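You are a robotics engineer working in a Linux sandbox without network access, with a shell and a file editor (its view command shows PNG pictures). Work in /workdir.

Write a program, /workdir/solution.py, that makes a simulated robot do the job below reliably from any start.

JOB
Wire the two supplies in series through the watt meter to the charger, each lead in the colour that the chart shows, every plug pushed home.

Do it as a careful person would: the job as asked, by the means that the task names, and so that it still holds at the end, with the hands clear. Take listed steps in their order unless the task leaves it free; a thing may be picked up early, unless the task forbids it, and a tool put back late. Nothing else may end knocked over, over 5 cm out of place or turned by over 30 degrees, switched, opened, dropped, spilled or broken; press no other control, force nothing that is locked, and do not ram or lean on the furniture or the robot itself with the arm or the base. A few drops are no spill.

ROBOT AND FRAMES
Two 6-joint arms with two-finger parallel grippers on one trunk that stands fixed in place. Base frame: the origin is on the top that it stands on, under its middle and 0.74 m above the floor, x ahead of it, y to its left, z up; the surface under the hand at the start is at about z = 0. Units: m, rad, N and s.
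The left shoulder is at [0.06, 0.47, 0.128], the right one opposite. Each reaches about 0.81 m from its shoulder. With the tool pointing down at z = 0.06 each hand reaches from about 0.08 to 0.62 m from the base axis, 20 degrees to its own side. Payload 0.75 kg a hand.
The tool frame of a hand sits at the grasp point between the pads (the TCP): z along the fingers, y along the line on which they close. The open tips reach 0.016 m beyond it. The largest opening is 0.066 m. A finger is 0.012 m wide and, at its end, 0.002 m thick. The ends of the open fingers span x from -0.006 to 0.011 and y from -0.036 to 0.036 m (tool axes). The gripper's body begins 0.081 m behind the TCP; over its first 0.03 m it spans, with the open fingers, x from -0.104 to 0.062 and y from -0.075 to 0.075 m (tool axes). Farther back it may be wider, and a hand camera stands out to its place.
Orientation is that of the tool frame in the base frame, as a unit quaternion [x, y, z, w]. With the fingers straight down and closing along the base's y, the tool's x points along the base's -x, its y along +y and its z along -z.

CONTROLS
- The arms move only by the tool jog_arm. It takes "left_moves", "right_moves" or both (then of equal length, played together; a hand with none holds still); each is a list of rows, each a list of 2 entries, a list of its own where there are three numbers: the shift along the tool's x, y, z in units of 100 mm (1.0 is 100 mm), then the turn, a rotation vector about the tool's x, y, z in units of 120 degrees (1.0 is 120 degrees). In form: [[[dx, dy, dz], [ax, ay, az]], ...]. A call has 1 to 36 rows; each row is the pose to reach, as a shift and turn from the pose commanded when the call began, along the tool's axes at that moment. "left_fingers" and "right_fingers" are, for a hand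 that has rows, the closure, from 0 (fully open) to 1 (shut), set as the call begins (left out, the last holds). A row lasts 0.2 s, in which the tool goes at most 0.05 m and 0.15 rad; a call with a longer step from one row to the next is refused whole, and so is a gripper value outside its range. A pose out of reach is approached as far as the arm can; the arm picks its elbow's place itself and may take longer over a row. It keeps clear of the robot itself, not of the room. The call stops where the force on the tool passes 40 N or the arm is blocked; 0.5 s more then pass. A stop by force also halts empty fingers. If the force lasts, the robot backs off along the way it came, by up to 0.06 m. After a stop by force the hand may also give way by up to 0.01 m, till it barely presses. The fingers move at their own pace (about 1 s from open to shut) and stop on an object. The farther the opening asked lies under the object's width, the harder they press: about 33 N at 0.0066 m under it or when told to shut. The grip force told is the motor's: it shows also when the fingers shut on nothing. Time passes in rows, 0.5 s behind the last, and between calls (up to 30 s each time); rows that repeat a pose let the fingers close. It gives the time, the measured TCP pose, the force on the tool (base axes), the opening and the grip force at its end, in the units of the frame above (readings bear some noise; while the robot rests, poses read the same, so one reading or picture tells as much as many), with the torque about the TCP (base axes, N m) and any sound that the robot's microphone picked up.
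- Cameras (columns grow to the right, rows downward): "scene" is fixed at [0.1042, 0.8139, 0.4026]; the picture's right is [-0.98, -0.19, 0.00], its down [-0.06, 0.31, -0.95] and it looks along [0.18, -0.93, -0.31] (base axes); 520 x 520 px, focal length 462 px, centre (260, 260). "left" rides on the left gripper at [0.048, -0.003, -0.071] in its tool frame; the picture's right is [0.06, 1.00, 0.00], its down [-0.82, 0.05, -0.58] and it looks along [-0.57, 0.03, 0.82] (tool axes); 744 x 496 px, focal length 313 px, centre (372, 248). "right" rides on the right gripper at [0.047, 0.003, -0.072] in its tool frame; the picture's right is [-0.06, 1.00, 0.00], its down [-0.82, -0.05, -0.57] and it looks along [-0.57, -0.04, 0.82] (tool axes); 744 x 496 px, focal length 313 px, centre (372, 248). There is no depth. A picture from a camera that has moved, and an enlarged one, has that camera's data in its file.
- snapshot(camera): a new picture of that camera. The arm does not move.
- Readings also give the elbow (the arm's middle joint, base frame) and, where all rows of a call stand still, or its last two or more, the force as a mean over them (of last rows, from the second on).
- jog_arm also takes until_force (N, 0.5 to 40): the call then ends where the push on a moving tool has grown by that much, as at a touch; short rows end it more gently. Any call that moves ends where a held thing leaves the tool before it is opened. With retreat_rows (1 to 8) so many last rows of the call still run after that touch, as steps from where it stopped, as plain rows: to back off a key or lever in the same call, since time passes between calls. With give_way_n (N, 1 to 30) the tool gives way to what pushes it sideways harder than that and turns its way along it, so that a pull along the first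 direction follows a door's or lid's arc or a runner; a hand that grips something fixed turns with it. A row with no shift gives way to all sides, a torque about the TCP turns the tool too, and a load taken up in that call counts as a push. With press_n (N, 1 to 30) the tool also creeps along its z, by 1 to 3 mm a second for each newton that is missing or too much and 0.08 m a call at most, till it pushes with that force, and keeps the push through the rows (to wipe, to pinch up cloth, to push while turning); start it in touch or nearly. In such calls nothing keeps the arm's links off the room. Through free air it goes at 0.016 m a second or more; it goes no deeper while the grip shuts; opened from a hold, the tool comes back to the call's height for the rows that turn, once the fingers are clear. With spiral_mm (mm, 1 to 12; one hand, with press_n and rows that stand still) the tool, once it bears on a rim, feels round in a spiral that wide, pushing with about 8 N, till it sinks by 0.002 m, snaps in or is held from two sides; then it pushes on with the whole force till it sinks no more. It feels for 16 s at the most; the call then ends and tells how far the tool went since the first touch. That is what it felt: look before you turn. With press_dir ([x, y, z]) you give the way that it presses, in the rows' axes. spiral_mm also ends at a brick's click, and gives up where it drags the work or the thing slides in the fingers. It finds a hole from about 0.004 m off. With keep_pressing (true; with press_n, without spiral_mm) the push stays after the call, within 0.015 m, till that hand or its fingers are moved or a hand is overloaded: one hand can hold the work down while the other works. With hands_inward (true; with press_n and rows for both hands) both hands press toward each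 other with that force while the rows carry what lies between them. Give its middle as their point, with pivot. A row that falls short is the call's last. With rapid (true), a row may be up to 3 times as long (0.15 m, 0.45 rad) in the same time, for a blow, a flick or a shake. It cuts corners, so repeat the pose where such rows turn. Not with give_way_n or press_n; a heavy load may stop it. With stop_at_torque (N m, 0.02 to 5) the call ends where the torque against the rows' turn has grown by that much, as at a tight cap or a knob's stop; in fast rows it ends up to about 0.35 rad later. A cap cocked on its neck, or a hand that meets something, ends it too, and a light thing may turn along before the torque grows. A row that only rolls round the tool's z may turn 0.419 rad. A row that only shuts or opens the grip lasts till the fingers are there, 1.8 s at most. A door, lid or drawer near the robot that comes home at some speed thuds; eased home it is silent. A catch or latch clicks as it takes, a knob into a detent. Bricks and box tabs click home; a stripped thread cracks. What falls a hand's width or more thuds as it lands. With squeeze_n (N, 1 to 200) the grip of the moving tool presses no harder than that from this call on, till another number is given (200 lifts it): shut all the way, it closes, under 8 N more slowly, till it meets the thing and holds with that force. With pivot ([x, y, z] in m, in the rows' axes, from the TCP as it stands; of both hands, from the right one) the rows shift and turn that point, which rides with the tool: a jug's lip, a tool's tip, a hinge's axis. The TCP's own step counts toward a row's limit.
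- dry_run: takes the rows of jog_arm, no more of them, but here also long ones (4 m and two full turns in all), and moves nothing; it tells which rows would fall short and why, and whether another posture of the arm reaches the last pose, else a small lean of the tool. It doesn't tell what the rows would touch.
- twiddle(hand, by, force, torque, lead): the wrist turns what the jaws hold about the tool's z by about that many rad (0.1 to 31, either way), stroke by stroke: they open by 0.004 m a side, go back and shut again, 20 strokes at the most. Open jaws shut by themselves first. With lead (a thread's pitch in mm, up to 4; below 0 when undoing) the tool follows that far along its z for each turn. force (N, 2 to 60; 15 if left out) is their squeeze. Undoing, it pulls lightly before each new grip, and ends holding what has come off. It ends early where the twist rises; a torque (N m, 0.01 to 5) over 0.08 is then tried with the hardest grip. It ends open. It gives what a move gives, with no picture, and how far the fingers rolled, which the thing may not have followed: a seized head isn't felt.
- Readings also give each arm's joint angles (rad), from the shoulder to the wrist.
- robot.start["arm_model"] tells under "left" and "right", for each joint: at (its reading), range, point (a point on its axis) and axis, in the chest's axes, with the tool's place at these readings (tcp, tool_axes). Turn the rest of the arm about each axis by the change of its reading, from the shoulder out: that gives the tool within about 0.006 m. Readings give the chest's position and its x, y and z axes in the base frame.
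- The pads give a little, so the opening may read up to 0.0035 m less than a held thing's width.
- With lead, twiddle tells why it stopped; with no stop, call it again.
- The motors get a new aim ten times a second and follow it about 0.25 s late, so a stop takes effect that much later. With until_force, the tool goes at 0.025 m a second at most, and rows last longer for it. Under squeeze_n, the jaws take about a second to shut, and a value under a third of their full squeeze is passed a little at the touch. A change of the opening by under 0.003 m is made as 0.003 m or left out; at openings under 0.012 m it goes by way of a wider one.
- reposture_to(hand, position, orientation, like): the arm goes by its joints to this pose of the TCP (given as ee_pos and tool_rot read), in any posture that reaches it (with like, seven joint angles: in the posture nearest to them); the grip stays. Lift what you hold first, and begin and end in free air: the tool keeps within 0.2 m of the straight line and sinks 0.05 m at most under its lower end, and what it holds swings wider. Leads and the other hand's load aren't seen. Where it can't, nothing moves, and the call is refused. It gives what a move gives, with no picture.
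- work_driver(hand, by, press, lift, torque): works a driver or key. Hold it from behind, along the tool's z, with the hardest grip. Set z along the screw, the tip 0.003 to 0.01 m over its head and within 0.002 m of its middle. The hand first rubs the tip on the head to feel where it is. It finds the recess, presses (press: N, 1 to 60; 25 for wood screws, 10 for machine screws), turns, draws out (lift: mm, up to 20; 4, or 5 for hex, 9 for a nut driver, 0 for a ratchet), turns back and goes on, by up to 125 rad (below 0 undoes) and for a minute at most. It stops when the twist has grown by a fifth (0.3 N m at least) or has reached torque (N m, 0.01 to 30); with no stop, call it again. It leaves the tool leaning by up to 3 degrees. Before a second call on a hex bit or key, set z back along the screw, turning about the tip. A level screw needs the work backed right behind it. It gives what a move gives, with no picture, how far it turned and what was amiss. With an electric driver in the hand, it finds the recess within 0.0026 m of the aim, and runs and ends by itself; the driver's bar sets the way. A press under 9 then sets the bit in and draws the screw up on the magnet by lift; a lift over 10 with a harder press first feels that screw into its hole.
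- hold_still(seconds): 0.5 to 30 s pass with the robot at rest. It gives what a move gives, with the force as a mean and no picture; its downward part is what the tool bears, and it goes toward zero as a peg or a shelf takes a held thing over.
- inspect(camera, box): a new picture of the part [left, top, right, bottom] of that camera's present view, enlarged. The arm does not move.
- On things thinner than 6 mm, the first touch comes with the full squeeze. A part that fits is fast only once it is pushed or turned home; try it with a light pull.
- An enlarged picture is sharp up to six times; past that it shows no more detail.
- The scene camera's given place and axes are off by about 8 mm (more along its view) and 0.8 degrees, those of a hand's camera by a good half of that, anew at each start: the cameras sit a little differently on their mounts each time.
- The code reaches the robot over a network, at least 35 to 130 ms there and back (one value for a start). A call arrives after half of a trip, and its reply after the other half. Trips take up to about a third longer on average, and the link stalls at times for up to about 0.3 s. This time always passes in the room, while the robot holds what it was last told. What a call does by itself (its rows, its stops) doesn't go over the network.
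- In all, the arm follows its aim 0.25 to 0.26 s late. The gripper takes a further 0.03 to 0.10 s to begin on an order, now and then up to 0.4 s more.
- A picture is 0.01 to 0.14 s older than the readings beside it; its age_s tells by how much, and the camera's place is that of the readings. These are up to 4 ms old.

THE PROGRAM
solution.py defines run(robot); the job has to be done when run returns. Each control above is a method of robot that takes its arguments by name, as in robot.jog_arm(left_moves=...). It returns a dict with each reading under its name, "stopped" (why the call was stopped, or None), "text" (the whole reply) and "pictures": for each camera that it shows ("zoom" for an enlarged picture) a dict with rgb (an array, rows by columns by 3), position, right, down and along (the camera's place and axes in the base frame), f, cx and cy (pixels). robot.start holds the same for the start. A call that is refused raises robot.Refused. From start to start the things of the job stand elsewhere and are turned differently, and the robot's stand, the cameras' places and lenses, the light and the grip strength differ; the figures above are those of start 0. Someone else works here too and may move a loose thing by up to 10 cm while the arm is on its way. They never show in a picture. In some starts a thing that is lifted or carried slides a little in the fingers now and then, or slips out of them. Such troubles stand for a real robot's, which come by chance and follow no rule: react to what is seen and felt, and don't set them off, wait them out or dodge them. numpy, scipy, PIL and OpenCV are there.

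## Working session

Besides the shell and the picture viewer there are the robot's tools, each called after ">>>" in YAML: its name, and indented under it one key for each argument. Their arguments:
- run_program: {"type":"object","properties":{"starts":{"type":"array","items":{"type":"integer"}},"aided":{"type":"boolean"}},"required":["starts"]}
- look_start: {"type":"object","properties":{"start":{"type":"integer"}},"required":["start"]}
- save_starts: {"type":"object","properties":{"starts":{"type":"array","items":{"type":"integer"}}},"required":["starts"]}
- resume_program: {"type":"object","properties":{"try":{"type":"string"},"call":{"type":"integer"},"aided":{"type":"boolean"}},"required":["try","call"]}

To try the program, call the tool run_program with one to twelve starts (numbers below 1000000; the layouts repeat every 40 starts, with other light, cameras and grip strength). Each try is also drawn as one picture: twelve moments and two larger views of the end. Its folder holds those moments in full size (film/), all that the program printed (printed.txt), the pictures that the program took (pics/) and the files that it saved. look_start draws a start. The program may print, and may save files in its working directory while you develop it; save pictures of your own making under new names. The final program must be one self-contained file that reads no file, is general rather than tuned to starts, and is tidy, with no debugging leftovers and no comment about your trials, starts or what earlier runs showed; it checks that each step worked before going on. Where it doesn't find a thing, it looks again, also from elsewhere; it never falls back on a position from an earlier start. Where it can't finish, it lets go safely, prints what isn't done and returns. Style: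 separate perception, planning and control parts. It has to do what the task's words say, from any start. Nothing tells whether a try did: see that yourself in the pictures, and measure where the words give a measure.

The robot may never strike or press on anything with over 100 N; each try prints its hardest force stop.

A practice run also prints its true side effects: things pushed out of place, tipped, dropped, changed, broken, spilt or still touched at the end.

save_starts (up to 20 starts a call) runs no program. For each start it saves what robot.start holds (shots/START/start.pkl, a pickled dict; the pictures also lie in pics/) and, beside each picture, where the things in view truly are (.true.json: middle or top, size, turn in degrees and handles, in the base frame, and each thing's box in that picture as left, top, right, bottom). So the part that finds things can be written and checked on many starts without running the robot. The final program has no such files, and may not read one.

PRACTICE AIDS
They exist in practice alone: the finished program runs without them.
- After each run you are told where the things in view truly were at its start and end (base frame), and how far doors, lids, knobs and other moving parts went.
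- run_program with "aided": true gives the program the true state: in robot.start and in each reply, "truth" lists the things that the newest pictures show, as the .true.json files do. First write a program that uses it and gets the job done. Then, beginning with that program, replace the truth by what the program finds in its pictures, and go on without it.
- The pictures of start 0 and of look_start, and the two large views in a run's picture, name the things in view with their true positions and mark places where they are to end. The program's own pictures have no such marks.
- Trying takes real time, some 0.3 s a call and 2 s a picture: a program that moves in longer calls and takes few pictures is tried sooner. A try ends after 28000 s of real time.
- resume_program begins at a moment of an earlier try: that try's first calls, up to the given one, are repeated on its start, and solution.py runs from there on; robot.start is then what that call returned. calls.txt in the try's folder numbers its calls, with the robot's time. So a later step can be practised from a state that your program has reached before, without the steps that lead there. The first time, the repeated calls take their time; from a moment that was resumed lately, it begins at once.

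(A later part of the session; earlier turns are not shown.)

>>> run_program:
  starts: [400,401,402,403,404,405,406,407,408,409,410,411]
  aided: false

```text
start 400: the program ran to its end; ended at 1139 s after 559 calls; force stops 0; side effects: none; picture: runs/037_start400/film.png
truly, at the start (base frame, m): yellow lead middle [0.201, 0.079, 0.004]; yellow banana plug middle [0.279, 0.151, 0.007], turned -65.0 degrees; yellow banana plug middle [0.305, 0.095, 0.007], turned -64.0 degrees; black lead middle [0.111, 0.238, 0.003]; black banana plug middle [0.213, 0.269, 0.007], turned -90.0 degrees; black banana plug middle [0.213, 0.207, 0.007], turned -90.0 degrees; red lead middle [0.22, -0.107, 0.003]; red banana plug middle [0.324, -0.084, 0.007], turned -94.0 degrees; red banana plug middle [0.32, -0.145, 0.007], turned -94.0 degrees; black lead middle [0.191, 0.023, 0.004]; black banana plug middle [0.298, 0.028, 0.007], turned -103.0 degrees; black banana plug middle [0.282, -0.032, 0.007], turned -104.0 degrees; red lead middle [0.15, -0.267, 0.003]; red banana plug middle [0.242, -0.214, 0.007], turned -77.0 degrees; red banana plug middle [0.256, -0.275, 0.007], turned -77.0 degrees; charging rig middle [0.467, 0.023, 0.043], turned -90.0 degrees
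truly, at the end (base frame, m): yellow lead middle [0.269, 0.223, 0.033]; yellow banana plug middle [0.37, 0.245, 0.042], turned -90.0 degrees; yellow banana plug middle [0.37, 0.19, 0.042], turned -90.0 degrees; black lead middle [0.28, 0.186, 0.025]; black banana plug middle [0.37, 0.285, 0.042], turned -89.0 degrees; black banana plug middle [0.368, 0.086, 0.042], turned -91.0 degrees; red lead middle [0.27, 0.098, 0.025]; red banana plug middle [0.369, 0.15, 0.042], turned -90.0 degrees; red banana plug middle [0.369, 0.046, 0.042], turned -90.0 degrees; black lead middle [0.272, -0.068, 0.024]; black banana plug middle [0.37, -0.006, 0.042], turned -90.0 degrees; black banana plug middle [0.369, -0.13, 0.042], turned -90.0 degrees; red lead middle [0.271, -0.108, 0.025]; red banana plug middle [0.37, -0.046, 0.042], turned -90.0 degrees; red banana plug middle [0.37, -0.17, 0.042], turned -90.0 degrees
All five leads are plugged in, and every plug is home.

start 401: the program ran to its end; ended at 1243 s after 604 calls; force stops 0; side effects: none; picture: runs/037_start401/film.png
truly, at the start (base frame, m): yellow lead middle [0.136, 0.07, 0.003]; yellow banana plug middle [0.241, 0.089, 0.007], turned -97.0 degrees; yellow banana plug middle [0.233, 0.027, 0.007], turned -97.0 degrees; black lead middle [0.219, 0.189, 0.003]; black banana plug middle [0.323, 0.213, 0.007], turned -94.0 degrees; black banana plug middle [0.319, 0.151, 0.007], turned -94.0 degrees; red lead middle [0.16, -0.095, 0.005]; red banana plug middle [0.253, -0.077, 0.008], turned 109.0 degrees; red banana plug middle [0.237, -0.154, 0.007], turned 45.0 degrees; black lead middle [0.204, 0.007, 0.004]; black banana plug middle [0.305, 0.021, 0.007], turned -94.0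 degrees; black banana plug middle [0.301, -0.041, 0.007], turned -94.0 degrees; red lead middle [0.189, -0.204, 0.003]; red banana plug middle [0.295, -0.203, 0.007], turned -107.0 degrees; red banana plug middle [0.278, -0.263, 0.007], turned -106.0 degrees; charging rig middle [0.455, 0.042, 0.043], turned -90.0 degrees
truly, at the end (base frame, m): yellow lead middle [0.257, 0.237, 0.026]; yellow banana plug middle [0.357, 0.265, 0.042], turned -90.0 degrees; yellow banana plug middle [0.356, 0.21, 0.042], turned -90.0 degrees; black lead middle [0.267, 0.206, 0.025]; black banana plug middle [0.357, 0.305, 0.042], turned -90.0 degrees; black banana plug middle [0.357, 0.106, 0.042], turned -91.0 degrees; red lead middle [0.27, 0.118, 0.034]; red banana plug middle [0.357, 0.17, 0.042], turned 90.0 degrees; red banana plug middle [0.356, 0.066, 0.042], turned 89.0 degrees; black lead middle [0.26, -0.04, 0.024]; black banana plug middle [0.357, 0.014, 0.042], turned -90.0 degrees; black banana plug middle [0.356, -0.11, 0.042], turned -90.0 degrees; red lead middle [0.258, -0.087, 0.026]; red banana plug middle [0.356, -0.026, 0.042], turned -90.0 degrees; red banana plug middle [0.356, -0.15, 0.042], turned -91.0 degrees
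Setback: the plug is no longer in the hand.
Setback: the fingers didn't shut on the plug alone.
All five leads are plugged in, and every plug is home.

start 402: the program ran to its end; ended at 1057 s after 533 calls; force stops 0; side effects: none; picture: runs/037_start402/film.png
truly, at the start (base frame, m): yellow lead middle [0.19, 0.106, 0.003]; yellow banana plug middle [0.276, 0.17, 0.007], turned -71.0 degrees; yellow banana plug middle [0.295, 0.112, 0.007], turned -68.0 degrees; black lead middle [0.144, 0.242, 0.003]; black banana plug middle [0.24, 0.289, 0.007], turned -81.0 degrees; black banana plug middle [0.25, 0.228, 0.007], turned -81.0 degrees; red lead middle [0.151, -0.08, 0.003]; red banana plug middle [0.254, -0.055, 0.007], turned -93.0 degrees; red banana plug middle [0.251, -0.117, 0.007], turned -93.0 degrees; black lead middle [0.192, 0.026, 0.004]; black banana plug middle [0.294, 0.054, 0.007], turned -90.0 degrees; black banana plug middle [0.293, 0.004, 0.007], turned -85.0 degrees; red lead middle [0.193, -0.268, 0.003]; red banana plug middle [0.281, -0.209, 0.007], turned -73.0 degrees; red banana plug middle [0.299, -0.268, 0.007], turned -73.0 degrees; charging rig middle [0.457, 0.046, 0.043], turned -88.0 degrees
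truly, at the end (base frame, m): yellow lead middle [0.253, 0.235, 0.023]; yellow banana plug middle [0.351, 0.265, 0.042], turned -88.0 degrees; yellow banana plug middle [0.353, 0.21, 0.042], turned -88.0 degrees; black lead middle [0.265, 0.202, 0.024]; black banana plug middle [0.35, 0.305, 0.042], turned -87.0 degrees; black banana plug middle [0.357, 0.107, 0.042], turned -89.0 degrees; red lead middle [0.257, 0.115, 0.024]; red banana plug middle [0.354, 0.17, 0.042], turned -88.0 degrees; red banana plug middle [0.358, 0.066, 0.042], turned -88.0 degrees; black lead middle [0.264, -0.051, 0.023]; black banana plug middle [0.359, 0.014, 0.042], turned -88.0 degrees; black banana plug middle [0.364, -0.109, 0.042], turned -88.0 degrees; red lead middle [0.265, -0.091, 0.026]; red banana plug middle [0.361, -0.026, 0.042], turned -88.0 degrees; red banana plug middle [0.365, -0.149, 0.042], turned -88.0 degrees
All five leads are plugged in, and every plug is home.

start 403: the program ran to its end; ended at 1139 s after 554 calls; force stops 0; side effects: none; picture: runs/037_start403/film.png
truly, at the start (base frame, m): yellow lead middle [0.153, 0.126, 0.005]; yellow banana plug middle [0.253, 0.156, 0.007], turned -88.0 degrees; yellow banana plug middle [0.256, 0.108, 0.007], turned -85.0 degrees; black lead middle [0.169, 0.205, 0.003]; black banana plug middle [0.236, 0.289, 0.007], turned -56.0 degrees; black banana plug middle [0.27, 0.237, 0.007], turned -56.0 degrees; red lead middle [0.181, -0.096, 0.003]; red banana plug middle [0.275, -0.048, 0.007], turned -80.0 degrees; red banana plug middle [0.286, -0.109, 0.007], turned -80.0 degrees; black lead middle [0.191, -0.001, 0.003]; black banana plug middle [0.276, 0.064, 0.007], turned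 -69.0 degrees; black banana plug middle [0.298, 0.006, 0.007], turned -69.0 degrees; red banana plug middle [0.257, -0.188, 0.007], turned -96.0 degrees; charging rig middle [0.455, 0.077, 0.043], turned -92.0 degrees; wiring chart middle [0.613, 0.02, 0.162], turned -90.0 degrees
truly, at the end (base frame, m): yellow lead middle [0.262, 0.282, 0.033]; yellow banana plug middle [0.364, 0.303, 0.042], turned -92.0 degrees; yellow banana plug middle [0.362, 0.248, 0.042], turned -92.0 degrees; black lead middle [0.279, 0.253, 0.028]; black banana plug middle [0.358, 0.144, 0.042], turned -92.0 degrees; black banana plug middle [0.365, 0.342, 0.042], turned 84.0 degrees; red lead middle [0.259, 0.159, 0.035]; red banana plug middle [0.361, 0.208, 0.042], turned -92.0 degrees; red banana plug middle [0.358, 0.104, 0.042], turned -92.0 degrees; black lead middle [0.272, -0.006, 0.027]; black banana plug middle [0.353, -0.072, 0.042], turned -92.0 degrees; black banana plug middle [0.356, 0.052, 0.042], turned -91.0 degrees; red lead middle [0.255, -0.047, 0.026]; red banana plug middle [0.355, 0.012, 0.042], turned -92.0 degrees; red banana plug middle [0.351, -0.112, 0.042], turned -91.0 degrees
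All five leads are plugged in, and every plug is home.

start 404: the program ran to its end; ended at 1203 s after 593 calls; force stops 1, the hardest at 41 N; side effects: none; picture: runs/037_start404/film.png
truly, at the start (base frame, m): yellow lead middle [0.197, 0.193, 0.003]; yellow banana plug middle [0.298, 0.16, 0.007], turned -125.0 degrees; yellow banana plug middle [0.262, 0.11, 0.007], turned -125.0 degrees; black lead middle [0.202, 0.298, 0.003]; black banana plug middle [0.305, 0.273, 0.007], turned -121.0 degrees; black banana plug middle [0.274, 0.219, 0.007], turned -121.0 degrees; red lead middle [0.187, -0.131, 0.003]; red banana plug middle [0.276, -0.072, 0.007], turned -73.0 degrees; red banana plug middle [0.294, -0.131, 0.007], turned -73.0 degrees; black lead middle [0.2, 0.013, 0.003]; black banana plug middle [0.301, 0.046, 0.007], turned -89.0 degrees; black banana plug middle [0.302, -0.016, 0.007], turned -89.0 degrees; red lead middle [0.165, -0.235, 0.003]; red banana plug middle [0.27, -0.216, 0.007], turned -97.0 degrees; red banana plug middle [0.263, -0.278, 0.007], turned -97.0 degrees; charging rig middle [0.456, 0.034, 0.043], turned -88.0 degrees
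truly, at the end (base frame, m): yellow lead middle [0.253, 0.225, 0.023]; yellow banana plug middle [0.352, 0.254, 0.042], turned -89.0 degrees; yellow banana plug middle [0.353, 0.199, 0.042], turned -88.0 degrees; black lead middle [0.264, 0.191, 0.026]; black banana plug middle [0.35, 0.294, 0.042], turned -88.0 degrees; black banana plug middle [0.356, 0.095, 0.042], turned -89.0 degrees; red lead middle [0.257, 0.104, 0.025]; red banana plug middle [0.355, 0.159, 0.042], turned -88.0 degrees; red banana plug middle [0.358, 0.055, 0.042], turned -89.0 degrees; black lead middle [0.267, -0.079, 0.025]; black banana plug middle [0.359, 0.003, 0.042], turned -88.0 degrees; black banana plug middle [0.363, -0.121, 0.042], turned -88.0 degrees; red lead middle [0.276, -0.091, 0.03]; red banana plug middle [0.363, -0.161, 0.042], turned -89.0 degrees; red banana plug middle [0.36, -0.037, 0.042], turned -88.0 degrees
Setback: the plug has turned too far in the fingers.
Setback: the right arm was stopped.
All five leads are plugged in, and every plug is home.

start 405: the program ran to its end; ended at 1183 s after 601 calls; force stops 0; side effects: none; picture: runs/037_start405/film.png
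truly, at the start (base frame, m): yellow lead middle [0.204, 0.304, 0.006]; yellow banana plug middle [0.282, 0.236, 0.007], turned -148.0 degrees; yellow banana plug middle [0.239, 0.203, 0.007], turned -145.0 degrees; black lead middle [0.208, 0.308, 0.028]; black banana plug middle [0.278, 0.379, 0.007], turned -55.0 degrees; black banana plug middle [0.312, 0.317, 0.009], turned 6.0 degrees; red lead middle [0.176, -0.011, 0.003]; red banana plug middle [0.283, -0.003, 0.007], turned -103.0 degrees; red banana plug middle [0.268, -0.063, 0.007], turned -103.0 degrees; black lead middle [0.17, 0.083, 0.003]; black banana plug middle [0.263, 0.132, 0.007], turned -78.0 degrees; black banana plug middle [0.276, 0.072, 0.007], turned -79.0 degrees; red lead middle [0.319, -0.243, 0.003]; red banana plug middle [0.425, -0.227, 0.007], turned -98.0 degrees; red banana plug middle [0.416, -0.288, 0.007], turned -98.0 degrees; charging rig middle [0.451, 0.112, 0.043], turned -90.0 degrees
truly, at the end (base frame, m): yellow lead middle [0.261, 0.308, 0.033]; yellow banana plug middle [0.353, 0.335, 0.042], turned 90.0 degrees; yellow banana plug middle [0.354, 0.28, 0.042], turned 89.0 degrees; black lead middle [0.289, 0.28, 0.035]; black banana plug middle [0.354, 0.374, 0.042], turned 91.0 degrees; black banana plug middle [0.354, 0.176, 0.042], turned 89.0 degrees; red lead middle [0.255, 0.189, 0.027]; red banana plug middle [0.354, 0.24, 0.042], turned -90.0 degrees; red banana plug middle [0.354, 0.136, 0.042], turned -90.0 degrees; black lead middle [0.256, 0.022, 0.024]; black banana plug middle [0.354, 0.084, 0.042], turned -90.0 degrees; black banana plug middle [0.354, -0.04, 0.042], turned -90.0 degrees; red lead middle [0.256, -0.019, 0.025]; red banana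 plug middle [0.354, 0.044, 0.042], turned -90.0 degrees; red banana plug middle [0.354, -0.08, 0.042], turned -89.0 degrees
All five leads are plugged in, and every plug is home.

start 406: the program ran to its end; ended at 1132 s after 552 calls; force stops 0; side effects: none; picture: runs/037_start406/film.png
truly, at the start (base frame, m): yellow lead middle [0.212, 0.172, 0.003]; yellow banana plug middle [0.316, 0.196, 0.007], turned -92.0 degrees; yellow banana plug middle [0.311, 0.138, 0.007], turned -92.0 degrees; black lead middle [0.163, 0.22, 0.005]; black banana plug middle [0.218, 0.31, 0.007], turned -47.0 degrees; black banana plug middle [0.254, 0.273, 0.007], turned -45.0 degrees; red lead middle [0.208, -0.089, 0.003]; red banana plug middle [0.313, -0.069, 0.007], turned -96.0 degrees; red banana plug middle [0.306, -0.13, 0.007], turned -96.0 degrees; black lead middle [0.16, 0.086, 0.003]; black banana plug middle [0.26, 0.087, 0.007], turned -107.0 degrees; black banana plug middle [0.256, 0.034, 0.007], turned -105.0 degrees; red lead middle [0.11, -0.228, 0.003]; red banana plug middle [0.207, -0.185, 0.007], turned -83.0 degrees; red banana plug middle [0.215, -0.246, 0.007], turned -83.0 degrees; charging rig middle [0.455, 0.037, 0.043], turned -92.0 degrees
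truly, at the end (base frame, m): yellow lead middle [0.264, 0.237, 0.022]; yellow banana plug middle [0.364, 0.262, 0.042], turned -92.0 degrees; yellow banana plug middle [0.362, 0.207, 0.042], turned -92.0 degrees; black lead middle [0.272, 0.205, 0.028]; black banana plug middle [0.365, 0.302, 0.042], turned -91.0 degrees; black banana plug middle [0.359, 0.103, 0.042], turned -92.0 degrees; red lead middle [0.26, 0.118, 0.027]; red banana plug middle [0.361, 0.167, 0.042], turned -91.0 degrees; red banana plug middle [0.358, 0.063, 0.042], turned -92.0 degrees; black lead middle [0.256, -0.048, 0.026]; black banana plug middle [0.356, 0.011, 0.042], turned -92.0 degrees; black banana plug middle [0.353, -0.113, 0.042], turned -92.0 degrees; red lead middle [0.256, -0.088, 0.024]; red banana plug middle [0.356, -0.029, 0.042], turned -91.0 degrees; red banana plug middle [0.352, -0.153, 0.042], turned -92.0 degrees
All five leads are plugged in, and every plug is home.

start 407: the program ran to its end; ended at 1877 s after 928 calls; force stops 0; side effects: none; picture: runs/037_start407/film.png
truly, at the start (base frame, m): yellow lead middle [0.116, 0.084, 0.004]; yellow banana plug middle [0.18, 0.167, 0.007], turned -56.0 degrees; yellow banana plug middle [0.219, 0.117, 0.007], turned -56.0 degrees; black lead middle [0.081, 0.23, 0.003]; black banana plug middle [0.175, 0.279, 0.007], turned -79.0 degrees; black banana plug middle [0.186, 0.219, 0.007], turned -79.0 degrees; red lead middle [0.158, -0.139, 0.003]; red banana plug middle [0.229, -0.06, 0.007], turned -57.0 degrees; red banana plug middle [0.262, -0.113, 0.007], turned -57.0 degrees; black lead middle [0.118, 0.02, 0.004]; black banana plug middle [0.216, 0.058, 0.007], turned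 -88.0 degrees; black banana plug middle [0.224, -0.006, 0.007], turned -87.0 degrees; red lead middle [0.069, -0.221, 0.003]; red banana plug middle [0.172, -0.194, 0.007], turned -92.0 degrees; red banana plug middle [0.169, -0.256, 0.007], turned -92.0 degrees; charging rig middle [0.405, 0.019, 0.043], turned -88.0 degrees
truly, at the end (base frame, m): yellow lead middle [0.201, 0.207, 0.026]; yellow banana plug middle [0.3, 0.238, 0.042], turned -88.0 degrees; yellow banana plug middle [0.302, 0.183, 0.042], turned -88.0 degrees; black lead middle [0.214, 0.173, 0.023]; black banana plug middle [0.299, 0.278, 0.042], turned -88.0 degrees; black banana plug middle [0.306, 0.079, 0.042], turned -89.0 degrees; red lead middle [0.264, -0.155, 0.038]; red banana plug middle [0.31, -0.053, 0.042], turned 93.0 degrees; red banana plug middle [0.314, -0.177, 0.042], turned 91.0 degrees; black lead middle [0.212, -0.079, 0.031]; black banana plug middle [0.313, -0.137, 0.042], turned 92.0 degrees; black banana plug middle [0.309, -0.013, 0.042], turned 92.0 degrees; red lead middle [0.208, 0.089, 0.021]; red banana plug middle [0.303, 0.143, 0.042], turned -88.0 degrees; red banana plug middle [0.307, 0.039, 0.042], turned -88.0 degrees
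Setback: no loose plug is in sight and within reach.
Setback: the lead snagged.
Setback: the plug doesn't lie as it was mapped.
Setback: no loose plug is in sight and within reach.
All five leads are plugged in, and every plug is home.

start 408: the program ran to its end; ended at 1168 s after 546 calls; force stops 0; side effects: none; picture: runs/037_start408/film.png
truly, at the start (base frame, m): yellow lead middle [0.117, 0.065, 0.003]; yellow banana plug middle [0.199, 0.133, 0.007], turned -67.0 degrees; yellow banana plug middle [0.223, 0.076, 0.007], turned -67.0 degrees; black lead middle [0.105, 0.247, 0.003]; black banana plug middle [0.207, 0.276, 0.007], turned -91.0 degrees; black banana plug middle [0.206, 0.214, 0.007], turned -91.0 degrees; red lead middle [0.136, -0.077, 0.006]; red banana plug middle [0.221, -0.132, 0.007], turned -142.0 degrees; red banana plug middle [0.184, -0.176, 0.007], turned -139.0 degrees; black lead middle [0.152, -0.044, 0.003]; black banana plug middle [0.255, -0.016, 0.007], turned -91.0 degrees; black banana plug middle [0.252, -0.077, 0.007], turned -91.0 degrees; red lead middle [0.097, -0.294, 0.003]; red banana plug middle [0.193, -0.247, 0.007], turned -81.0 degrees; red banana plug middle [0.202, -0.309, 0.007], turned -81.0 degrees; charging rig middle [0.399, -0.035, 0.043], turned -91.0 degrees
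truly, at the end (base frame, m): yellow lead middle [0.204, 0.162, 0.022]; yellow banana plug middle [0.304, 0.189, 0.042], turned -91.0 degrees; yellow banana plug middle [0.303, 0.134, 0.042], turned -91.0 degrees; black lead middle [0.213, 0.131, 0.028]; black banana plug middle [0.304, 0.229, 0.042], turned -90.0 degrees; black banana plug middle [0.302, 0.03, 0.042], turned -91.0 degrees; red lead middle [0.202, 0.044, 0.027]; red banana plug middle [0.303, 0.094, 0.042], turned -91.0 degrees; red banana plug middle [0.301, -0.01, 0.042], turned -91.0 degrees; black lead middle [0.201, -0.122, 0.026]; black banana plug middle [0.301, -0.062, 0.042], turned -91.0 degrees; black banana plug middle [0.298, -0.186, 0.042], turned -91.0 degrees; red lead middle [0.202, -0.163, 0.024]; red banana plug middle [0.3, -0.102, 0.042], turned -90.0 degrees; red banana plug middle [0.299, -0.226, 0.042], turned -91.0 degrees
Setback: the plug doesn't lie as it was mapped.
All five leads are plugged in, and every plug is home.

start 409: the program ran to its end; ended at 1191 s after 591 calls; force stops 0; side effects: none; picture: runs/037_start409/film.png
truly, at the start (base frame, m): yellow lead middle [0.19, 0.097, 0.005]; yellow banana plug middle [0.283, 0.145, 0.007], turned -82.0 degrees; yellow banana plug middle [0.296, 0.088, 0.007], turned -78.0 degrees; black lead middle [0.189, 0.261, 0.003]; black banana plug middle [0.295, 0.266, 0.007], turned -104.0 degrees; black banana plug middle [0.28, 0.206, 0.007], turned -104.0 degrees; red lead middle [0.2, -0.14, 0.003]; red banana plug middle [0.301, -0.107, 0.007], turned -89.0 degrees; red banana plug middle [0.303, -0.169, 0.007], turned -89.0 degrees; black lead middle [0.207, 0.046, 0.003]; black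 banana plug middle [0.313, 0.038, 0.007], turned -111.0 degrees; black banana plug middle [0.29, -0.02, 0.007], turned -112.0 degrees; red lead middle [0.196, -0.262, 0.003]; red banana plug middle [0.299, -0.238, 0.007], turned -94.0 degrees; red banana plug middle [0.296, -0.299, 0.007], turned -94.0 degrees; charging rig middle [0.46, 0.034, 0.043], turned -90.0 degrees
truly, at the end (base frame, m): yellow lead middle [0.265, 0.235, 0.022]; yellow banana plug middle [0.363, 0.257, 0.042], turned -90.0 degrees; yellow banana plug middle [0.363, 0.202, 0.042], turned -90.0 degrees; black lead middle [0.275, 0.197, 0.022]; black banana plug middle [0.363, 0.296, 0.042], turned -90.0 degrees; black banana plug middle [0.362, 0.098, 0.042], turned -91.0 degrees; red lead middle [0.263, 0.11, 0.024]; red banana plug middle [0.362, 0.162, 0.042], turned -90.0 degrees; red banana plug middle [0.362, 0.058, 0.042], turned -90.0 degrees; black lead middle [0.264, -0.056, 0.023]; black banana plug middle [0.362, 0.006, 0.042], turned -90.0 degrees; black banana plug middle [0.361, -0.118, 0.042], turned -91.0 degrees; red lead middle [0.263, -0.095, 0.025]; red banana plug middle [0.362, -0.034, 0.042], turned -90.0 degrees; red banana plug middle [0.361, -0.158, 0.042], turned -91.0 degrees
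All five leads are plugged in, and every plug is home.

start 410: the program ran to its end; ended at 1160 s after 567 calls; force stops 0; side effects: none; picture: runs/037_start410/film.png
truly, at the start (base frame, m): yellow lead middle [0.196, 0.099, 0.003]; yellow banana plug middle [0.294, 0.149, 0.007], turned -77.0 degrees; yellow banana plug middle [0.299, 0.085, 0.007], turned -80.0 degrees; black lead middle [0.277, 0.335, 0.003]; black banana plug middle [0.377, 0.371, 0.007], turned -87.0 degrees; black banana plug middle [0.38, 0.31, 0.007], turned -87.0 degrees; red lead middle [0.2, -0.097, 0.003]; red banana plug middle [0.302, -0.067, 0.007], turned -90.0 degrees; red banana plug middle [0.302, -0.129, 0.007], turned -90.0 degrees; black lead middle [0.202, -0.04, 0.029]; black banana plug middle [0.287, 0.014, 0.009], turned -148.0 degrees; black banana plug middle [0.302, -0.043, 0.007], turned -163.0 degrees; red lead middle [0.21, -0.245, 0.003]; red banana plug middle [0.313, -0.219, 0.007], turned -93.0 degrees; red banana plug middle [0.31, -0.281, 0.007], turned -93.0 degrees; charging rig middle [0.463, -0.022, 0.043], turned -91.0 degrees
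truly, at the end (base frame, m): yellow lead middle [0.268, 0.175, 0.023]; yellow banana plug middle [0.368, 0.202, 0.042], turned -91.0 degrees; yellow banana plug middle [0.367, 0.147, 0.042], turned -91.0 degrees; black lead middle [0.278, 0.143, 0.026]; black banana plug middle [0.368, 0.241, 0.042], turned -90.0 degrees; black banana plug middle [0.366, 0.043, 0.042], turned -91.0 degrees; red lead middle [0.267, 0.056, 0.025]; red banana plug middle [0.367, 0.107, 0.042], turned -91.0 degrees; red banana plug middle [0.365, 0.003, 0.042], turned -91.0 degrees; black lead middle [0.266, -0.109, 0.024]; black banana plug middle [0.365, -0.049, 0.042], turned -90.0 degrees; black banana plug middle [0.362, -0.173, 0.042], turned -91.0 degrees; red lead middle [0.265, -0.149, 0.025]; red banana plug middle [0.364, -0.089, 0.042], turned -90.0 degrees; red banana plug middle [0.362, -0.213, 0.042], turned -91.0 degrees
All five leads are plugged in, and every plug is home.

start 411: the program ran to its end; ended at 1071 s after 531 calls; force stops 0; side effects: none; picture: runs/037_start411/film.png
truly, at the start (base frame, m): yellow lead middle [0.17, 0.174, 0.003]; yellow banana plug middle [0.276, 0.166, 0.007], turned -111.0 degrees; yellow banana plug middle [0.253, 0.108, 0.007], turned -111.0 degrees; black lead middle [0.156, 0.305, 0.003]; black banana plug middle [0.261, 0.322, 0.007], turned -98.0 degrees; black banana plug middle [0.253, 0.261, 0.007], turned -98.0 degrees; red lead middle [0.195, -0.057, 0.003]; red banana plug middle [0.302, -0.053, 0.007], turned -105.0 degrees; red banana plug middle [0.284, -0.111, 0.007], turned -104.0 degrees; black lead middle [0.19, 0.041, 0.003]; black banana plug middle [0.296, 0.053, 0.007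], turned -97.0 degrees; black banana plug middle [0.285, 0.005, 0.007], turned -94.0 degrees; red lead middle [0.186, -0.258, 0.003]; red banana plug middle [0.288, -0.227, 0.007], turned -90.0 degrees; red banana plug middle [0.288, -0.289, 0.007], turned -90.0 degrees; charging rig middle [0.452, 0.029, 0.043], turned -89.0 degrees
truly, at the end (base frame, m): yellow lead middle [0.253, 0.221, 0.022]; yellow banana plug middle [0.352, 0.25, 0.042], turned -90.0 degrees; yellow banana plug middle [0.353, 0.195, 0.042], turned -89.0 degrees; black lead middle [0.263, 0.19, 0.028]; black banana plug middle [0.352, 0.29, 0.042], turned -89.0 degrees; black banana plug middle [0.354, 0.092, 0.042], turned -90.0 degrees; red lead middle [0.254, 0.103, 0.027]; red banana plug middle [0.353, 0.155, 0.042], turned -89.0 degrees; red banana plug middle [0.354, 0.051, 0.042], turned -90.0 degrees; black lead middle [0.257, -0.064, 0.024]; black banana plug middle [0.354, -0.001, 0.042], turned -89.0 degrees; black banana plug middle [0.355, -0.125, 0.042], turned -90.0 degrees; red lead middle [0.256, -0.103, 0.025]; red banana plug middle [0.355, -0.041, 0.042], turned -89.0 degrees; red banana plug middle [0.354, -0.165, 0.042], turned -90.0 degrees
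All five leads are plugged in, and every plug is home.
```

```bash
cd /workdir && python3 build.py && cmp built.py solution.py && echo same && ls runs/037_start407 && cp solution.py old/solution_run037.py && cp -r src old/src_run037
```

```text
unused []
2411 lines; 0 over 120
same
calls.txt
film
film.png
pics
printed.txt
solution.py
```

View /workdir/runs/037_start407/film.png

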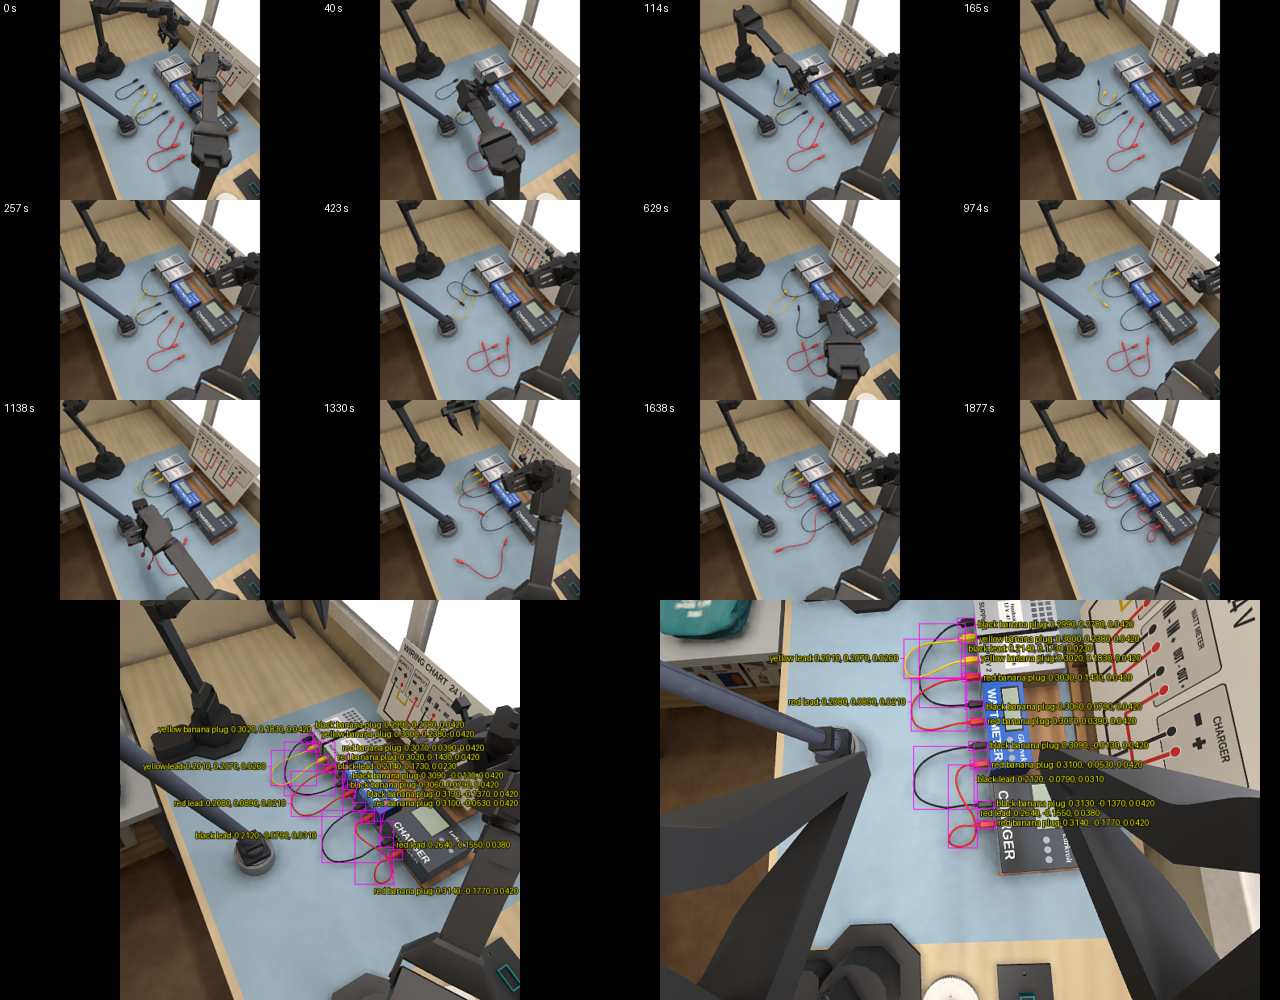

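```bash
cd /workdir && head -5 runs/037_start404/calls.txt | cut -c1-300; grep -n -i "stop\|force" runs/037_start404/calls.txt | cut -c1-300 | head; cat runs/037_start404/printed.txt
```

```text
1 4.2 s jog_arm
2 6.4 s jog_arm
3 6.5 s snapshot
4 8.2 s jog_arm
5 8.2 s snapshot
Setback: the plug has turned too far in the fingers.
Setback: the right arm was stopped.
All five leads are plugged in, and every plug is home.
```

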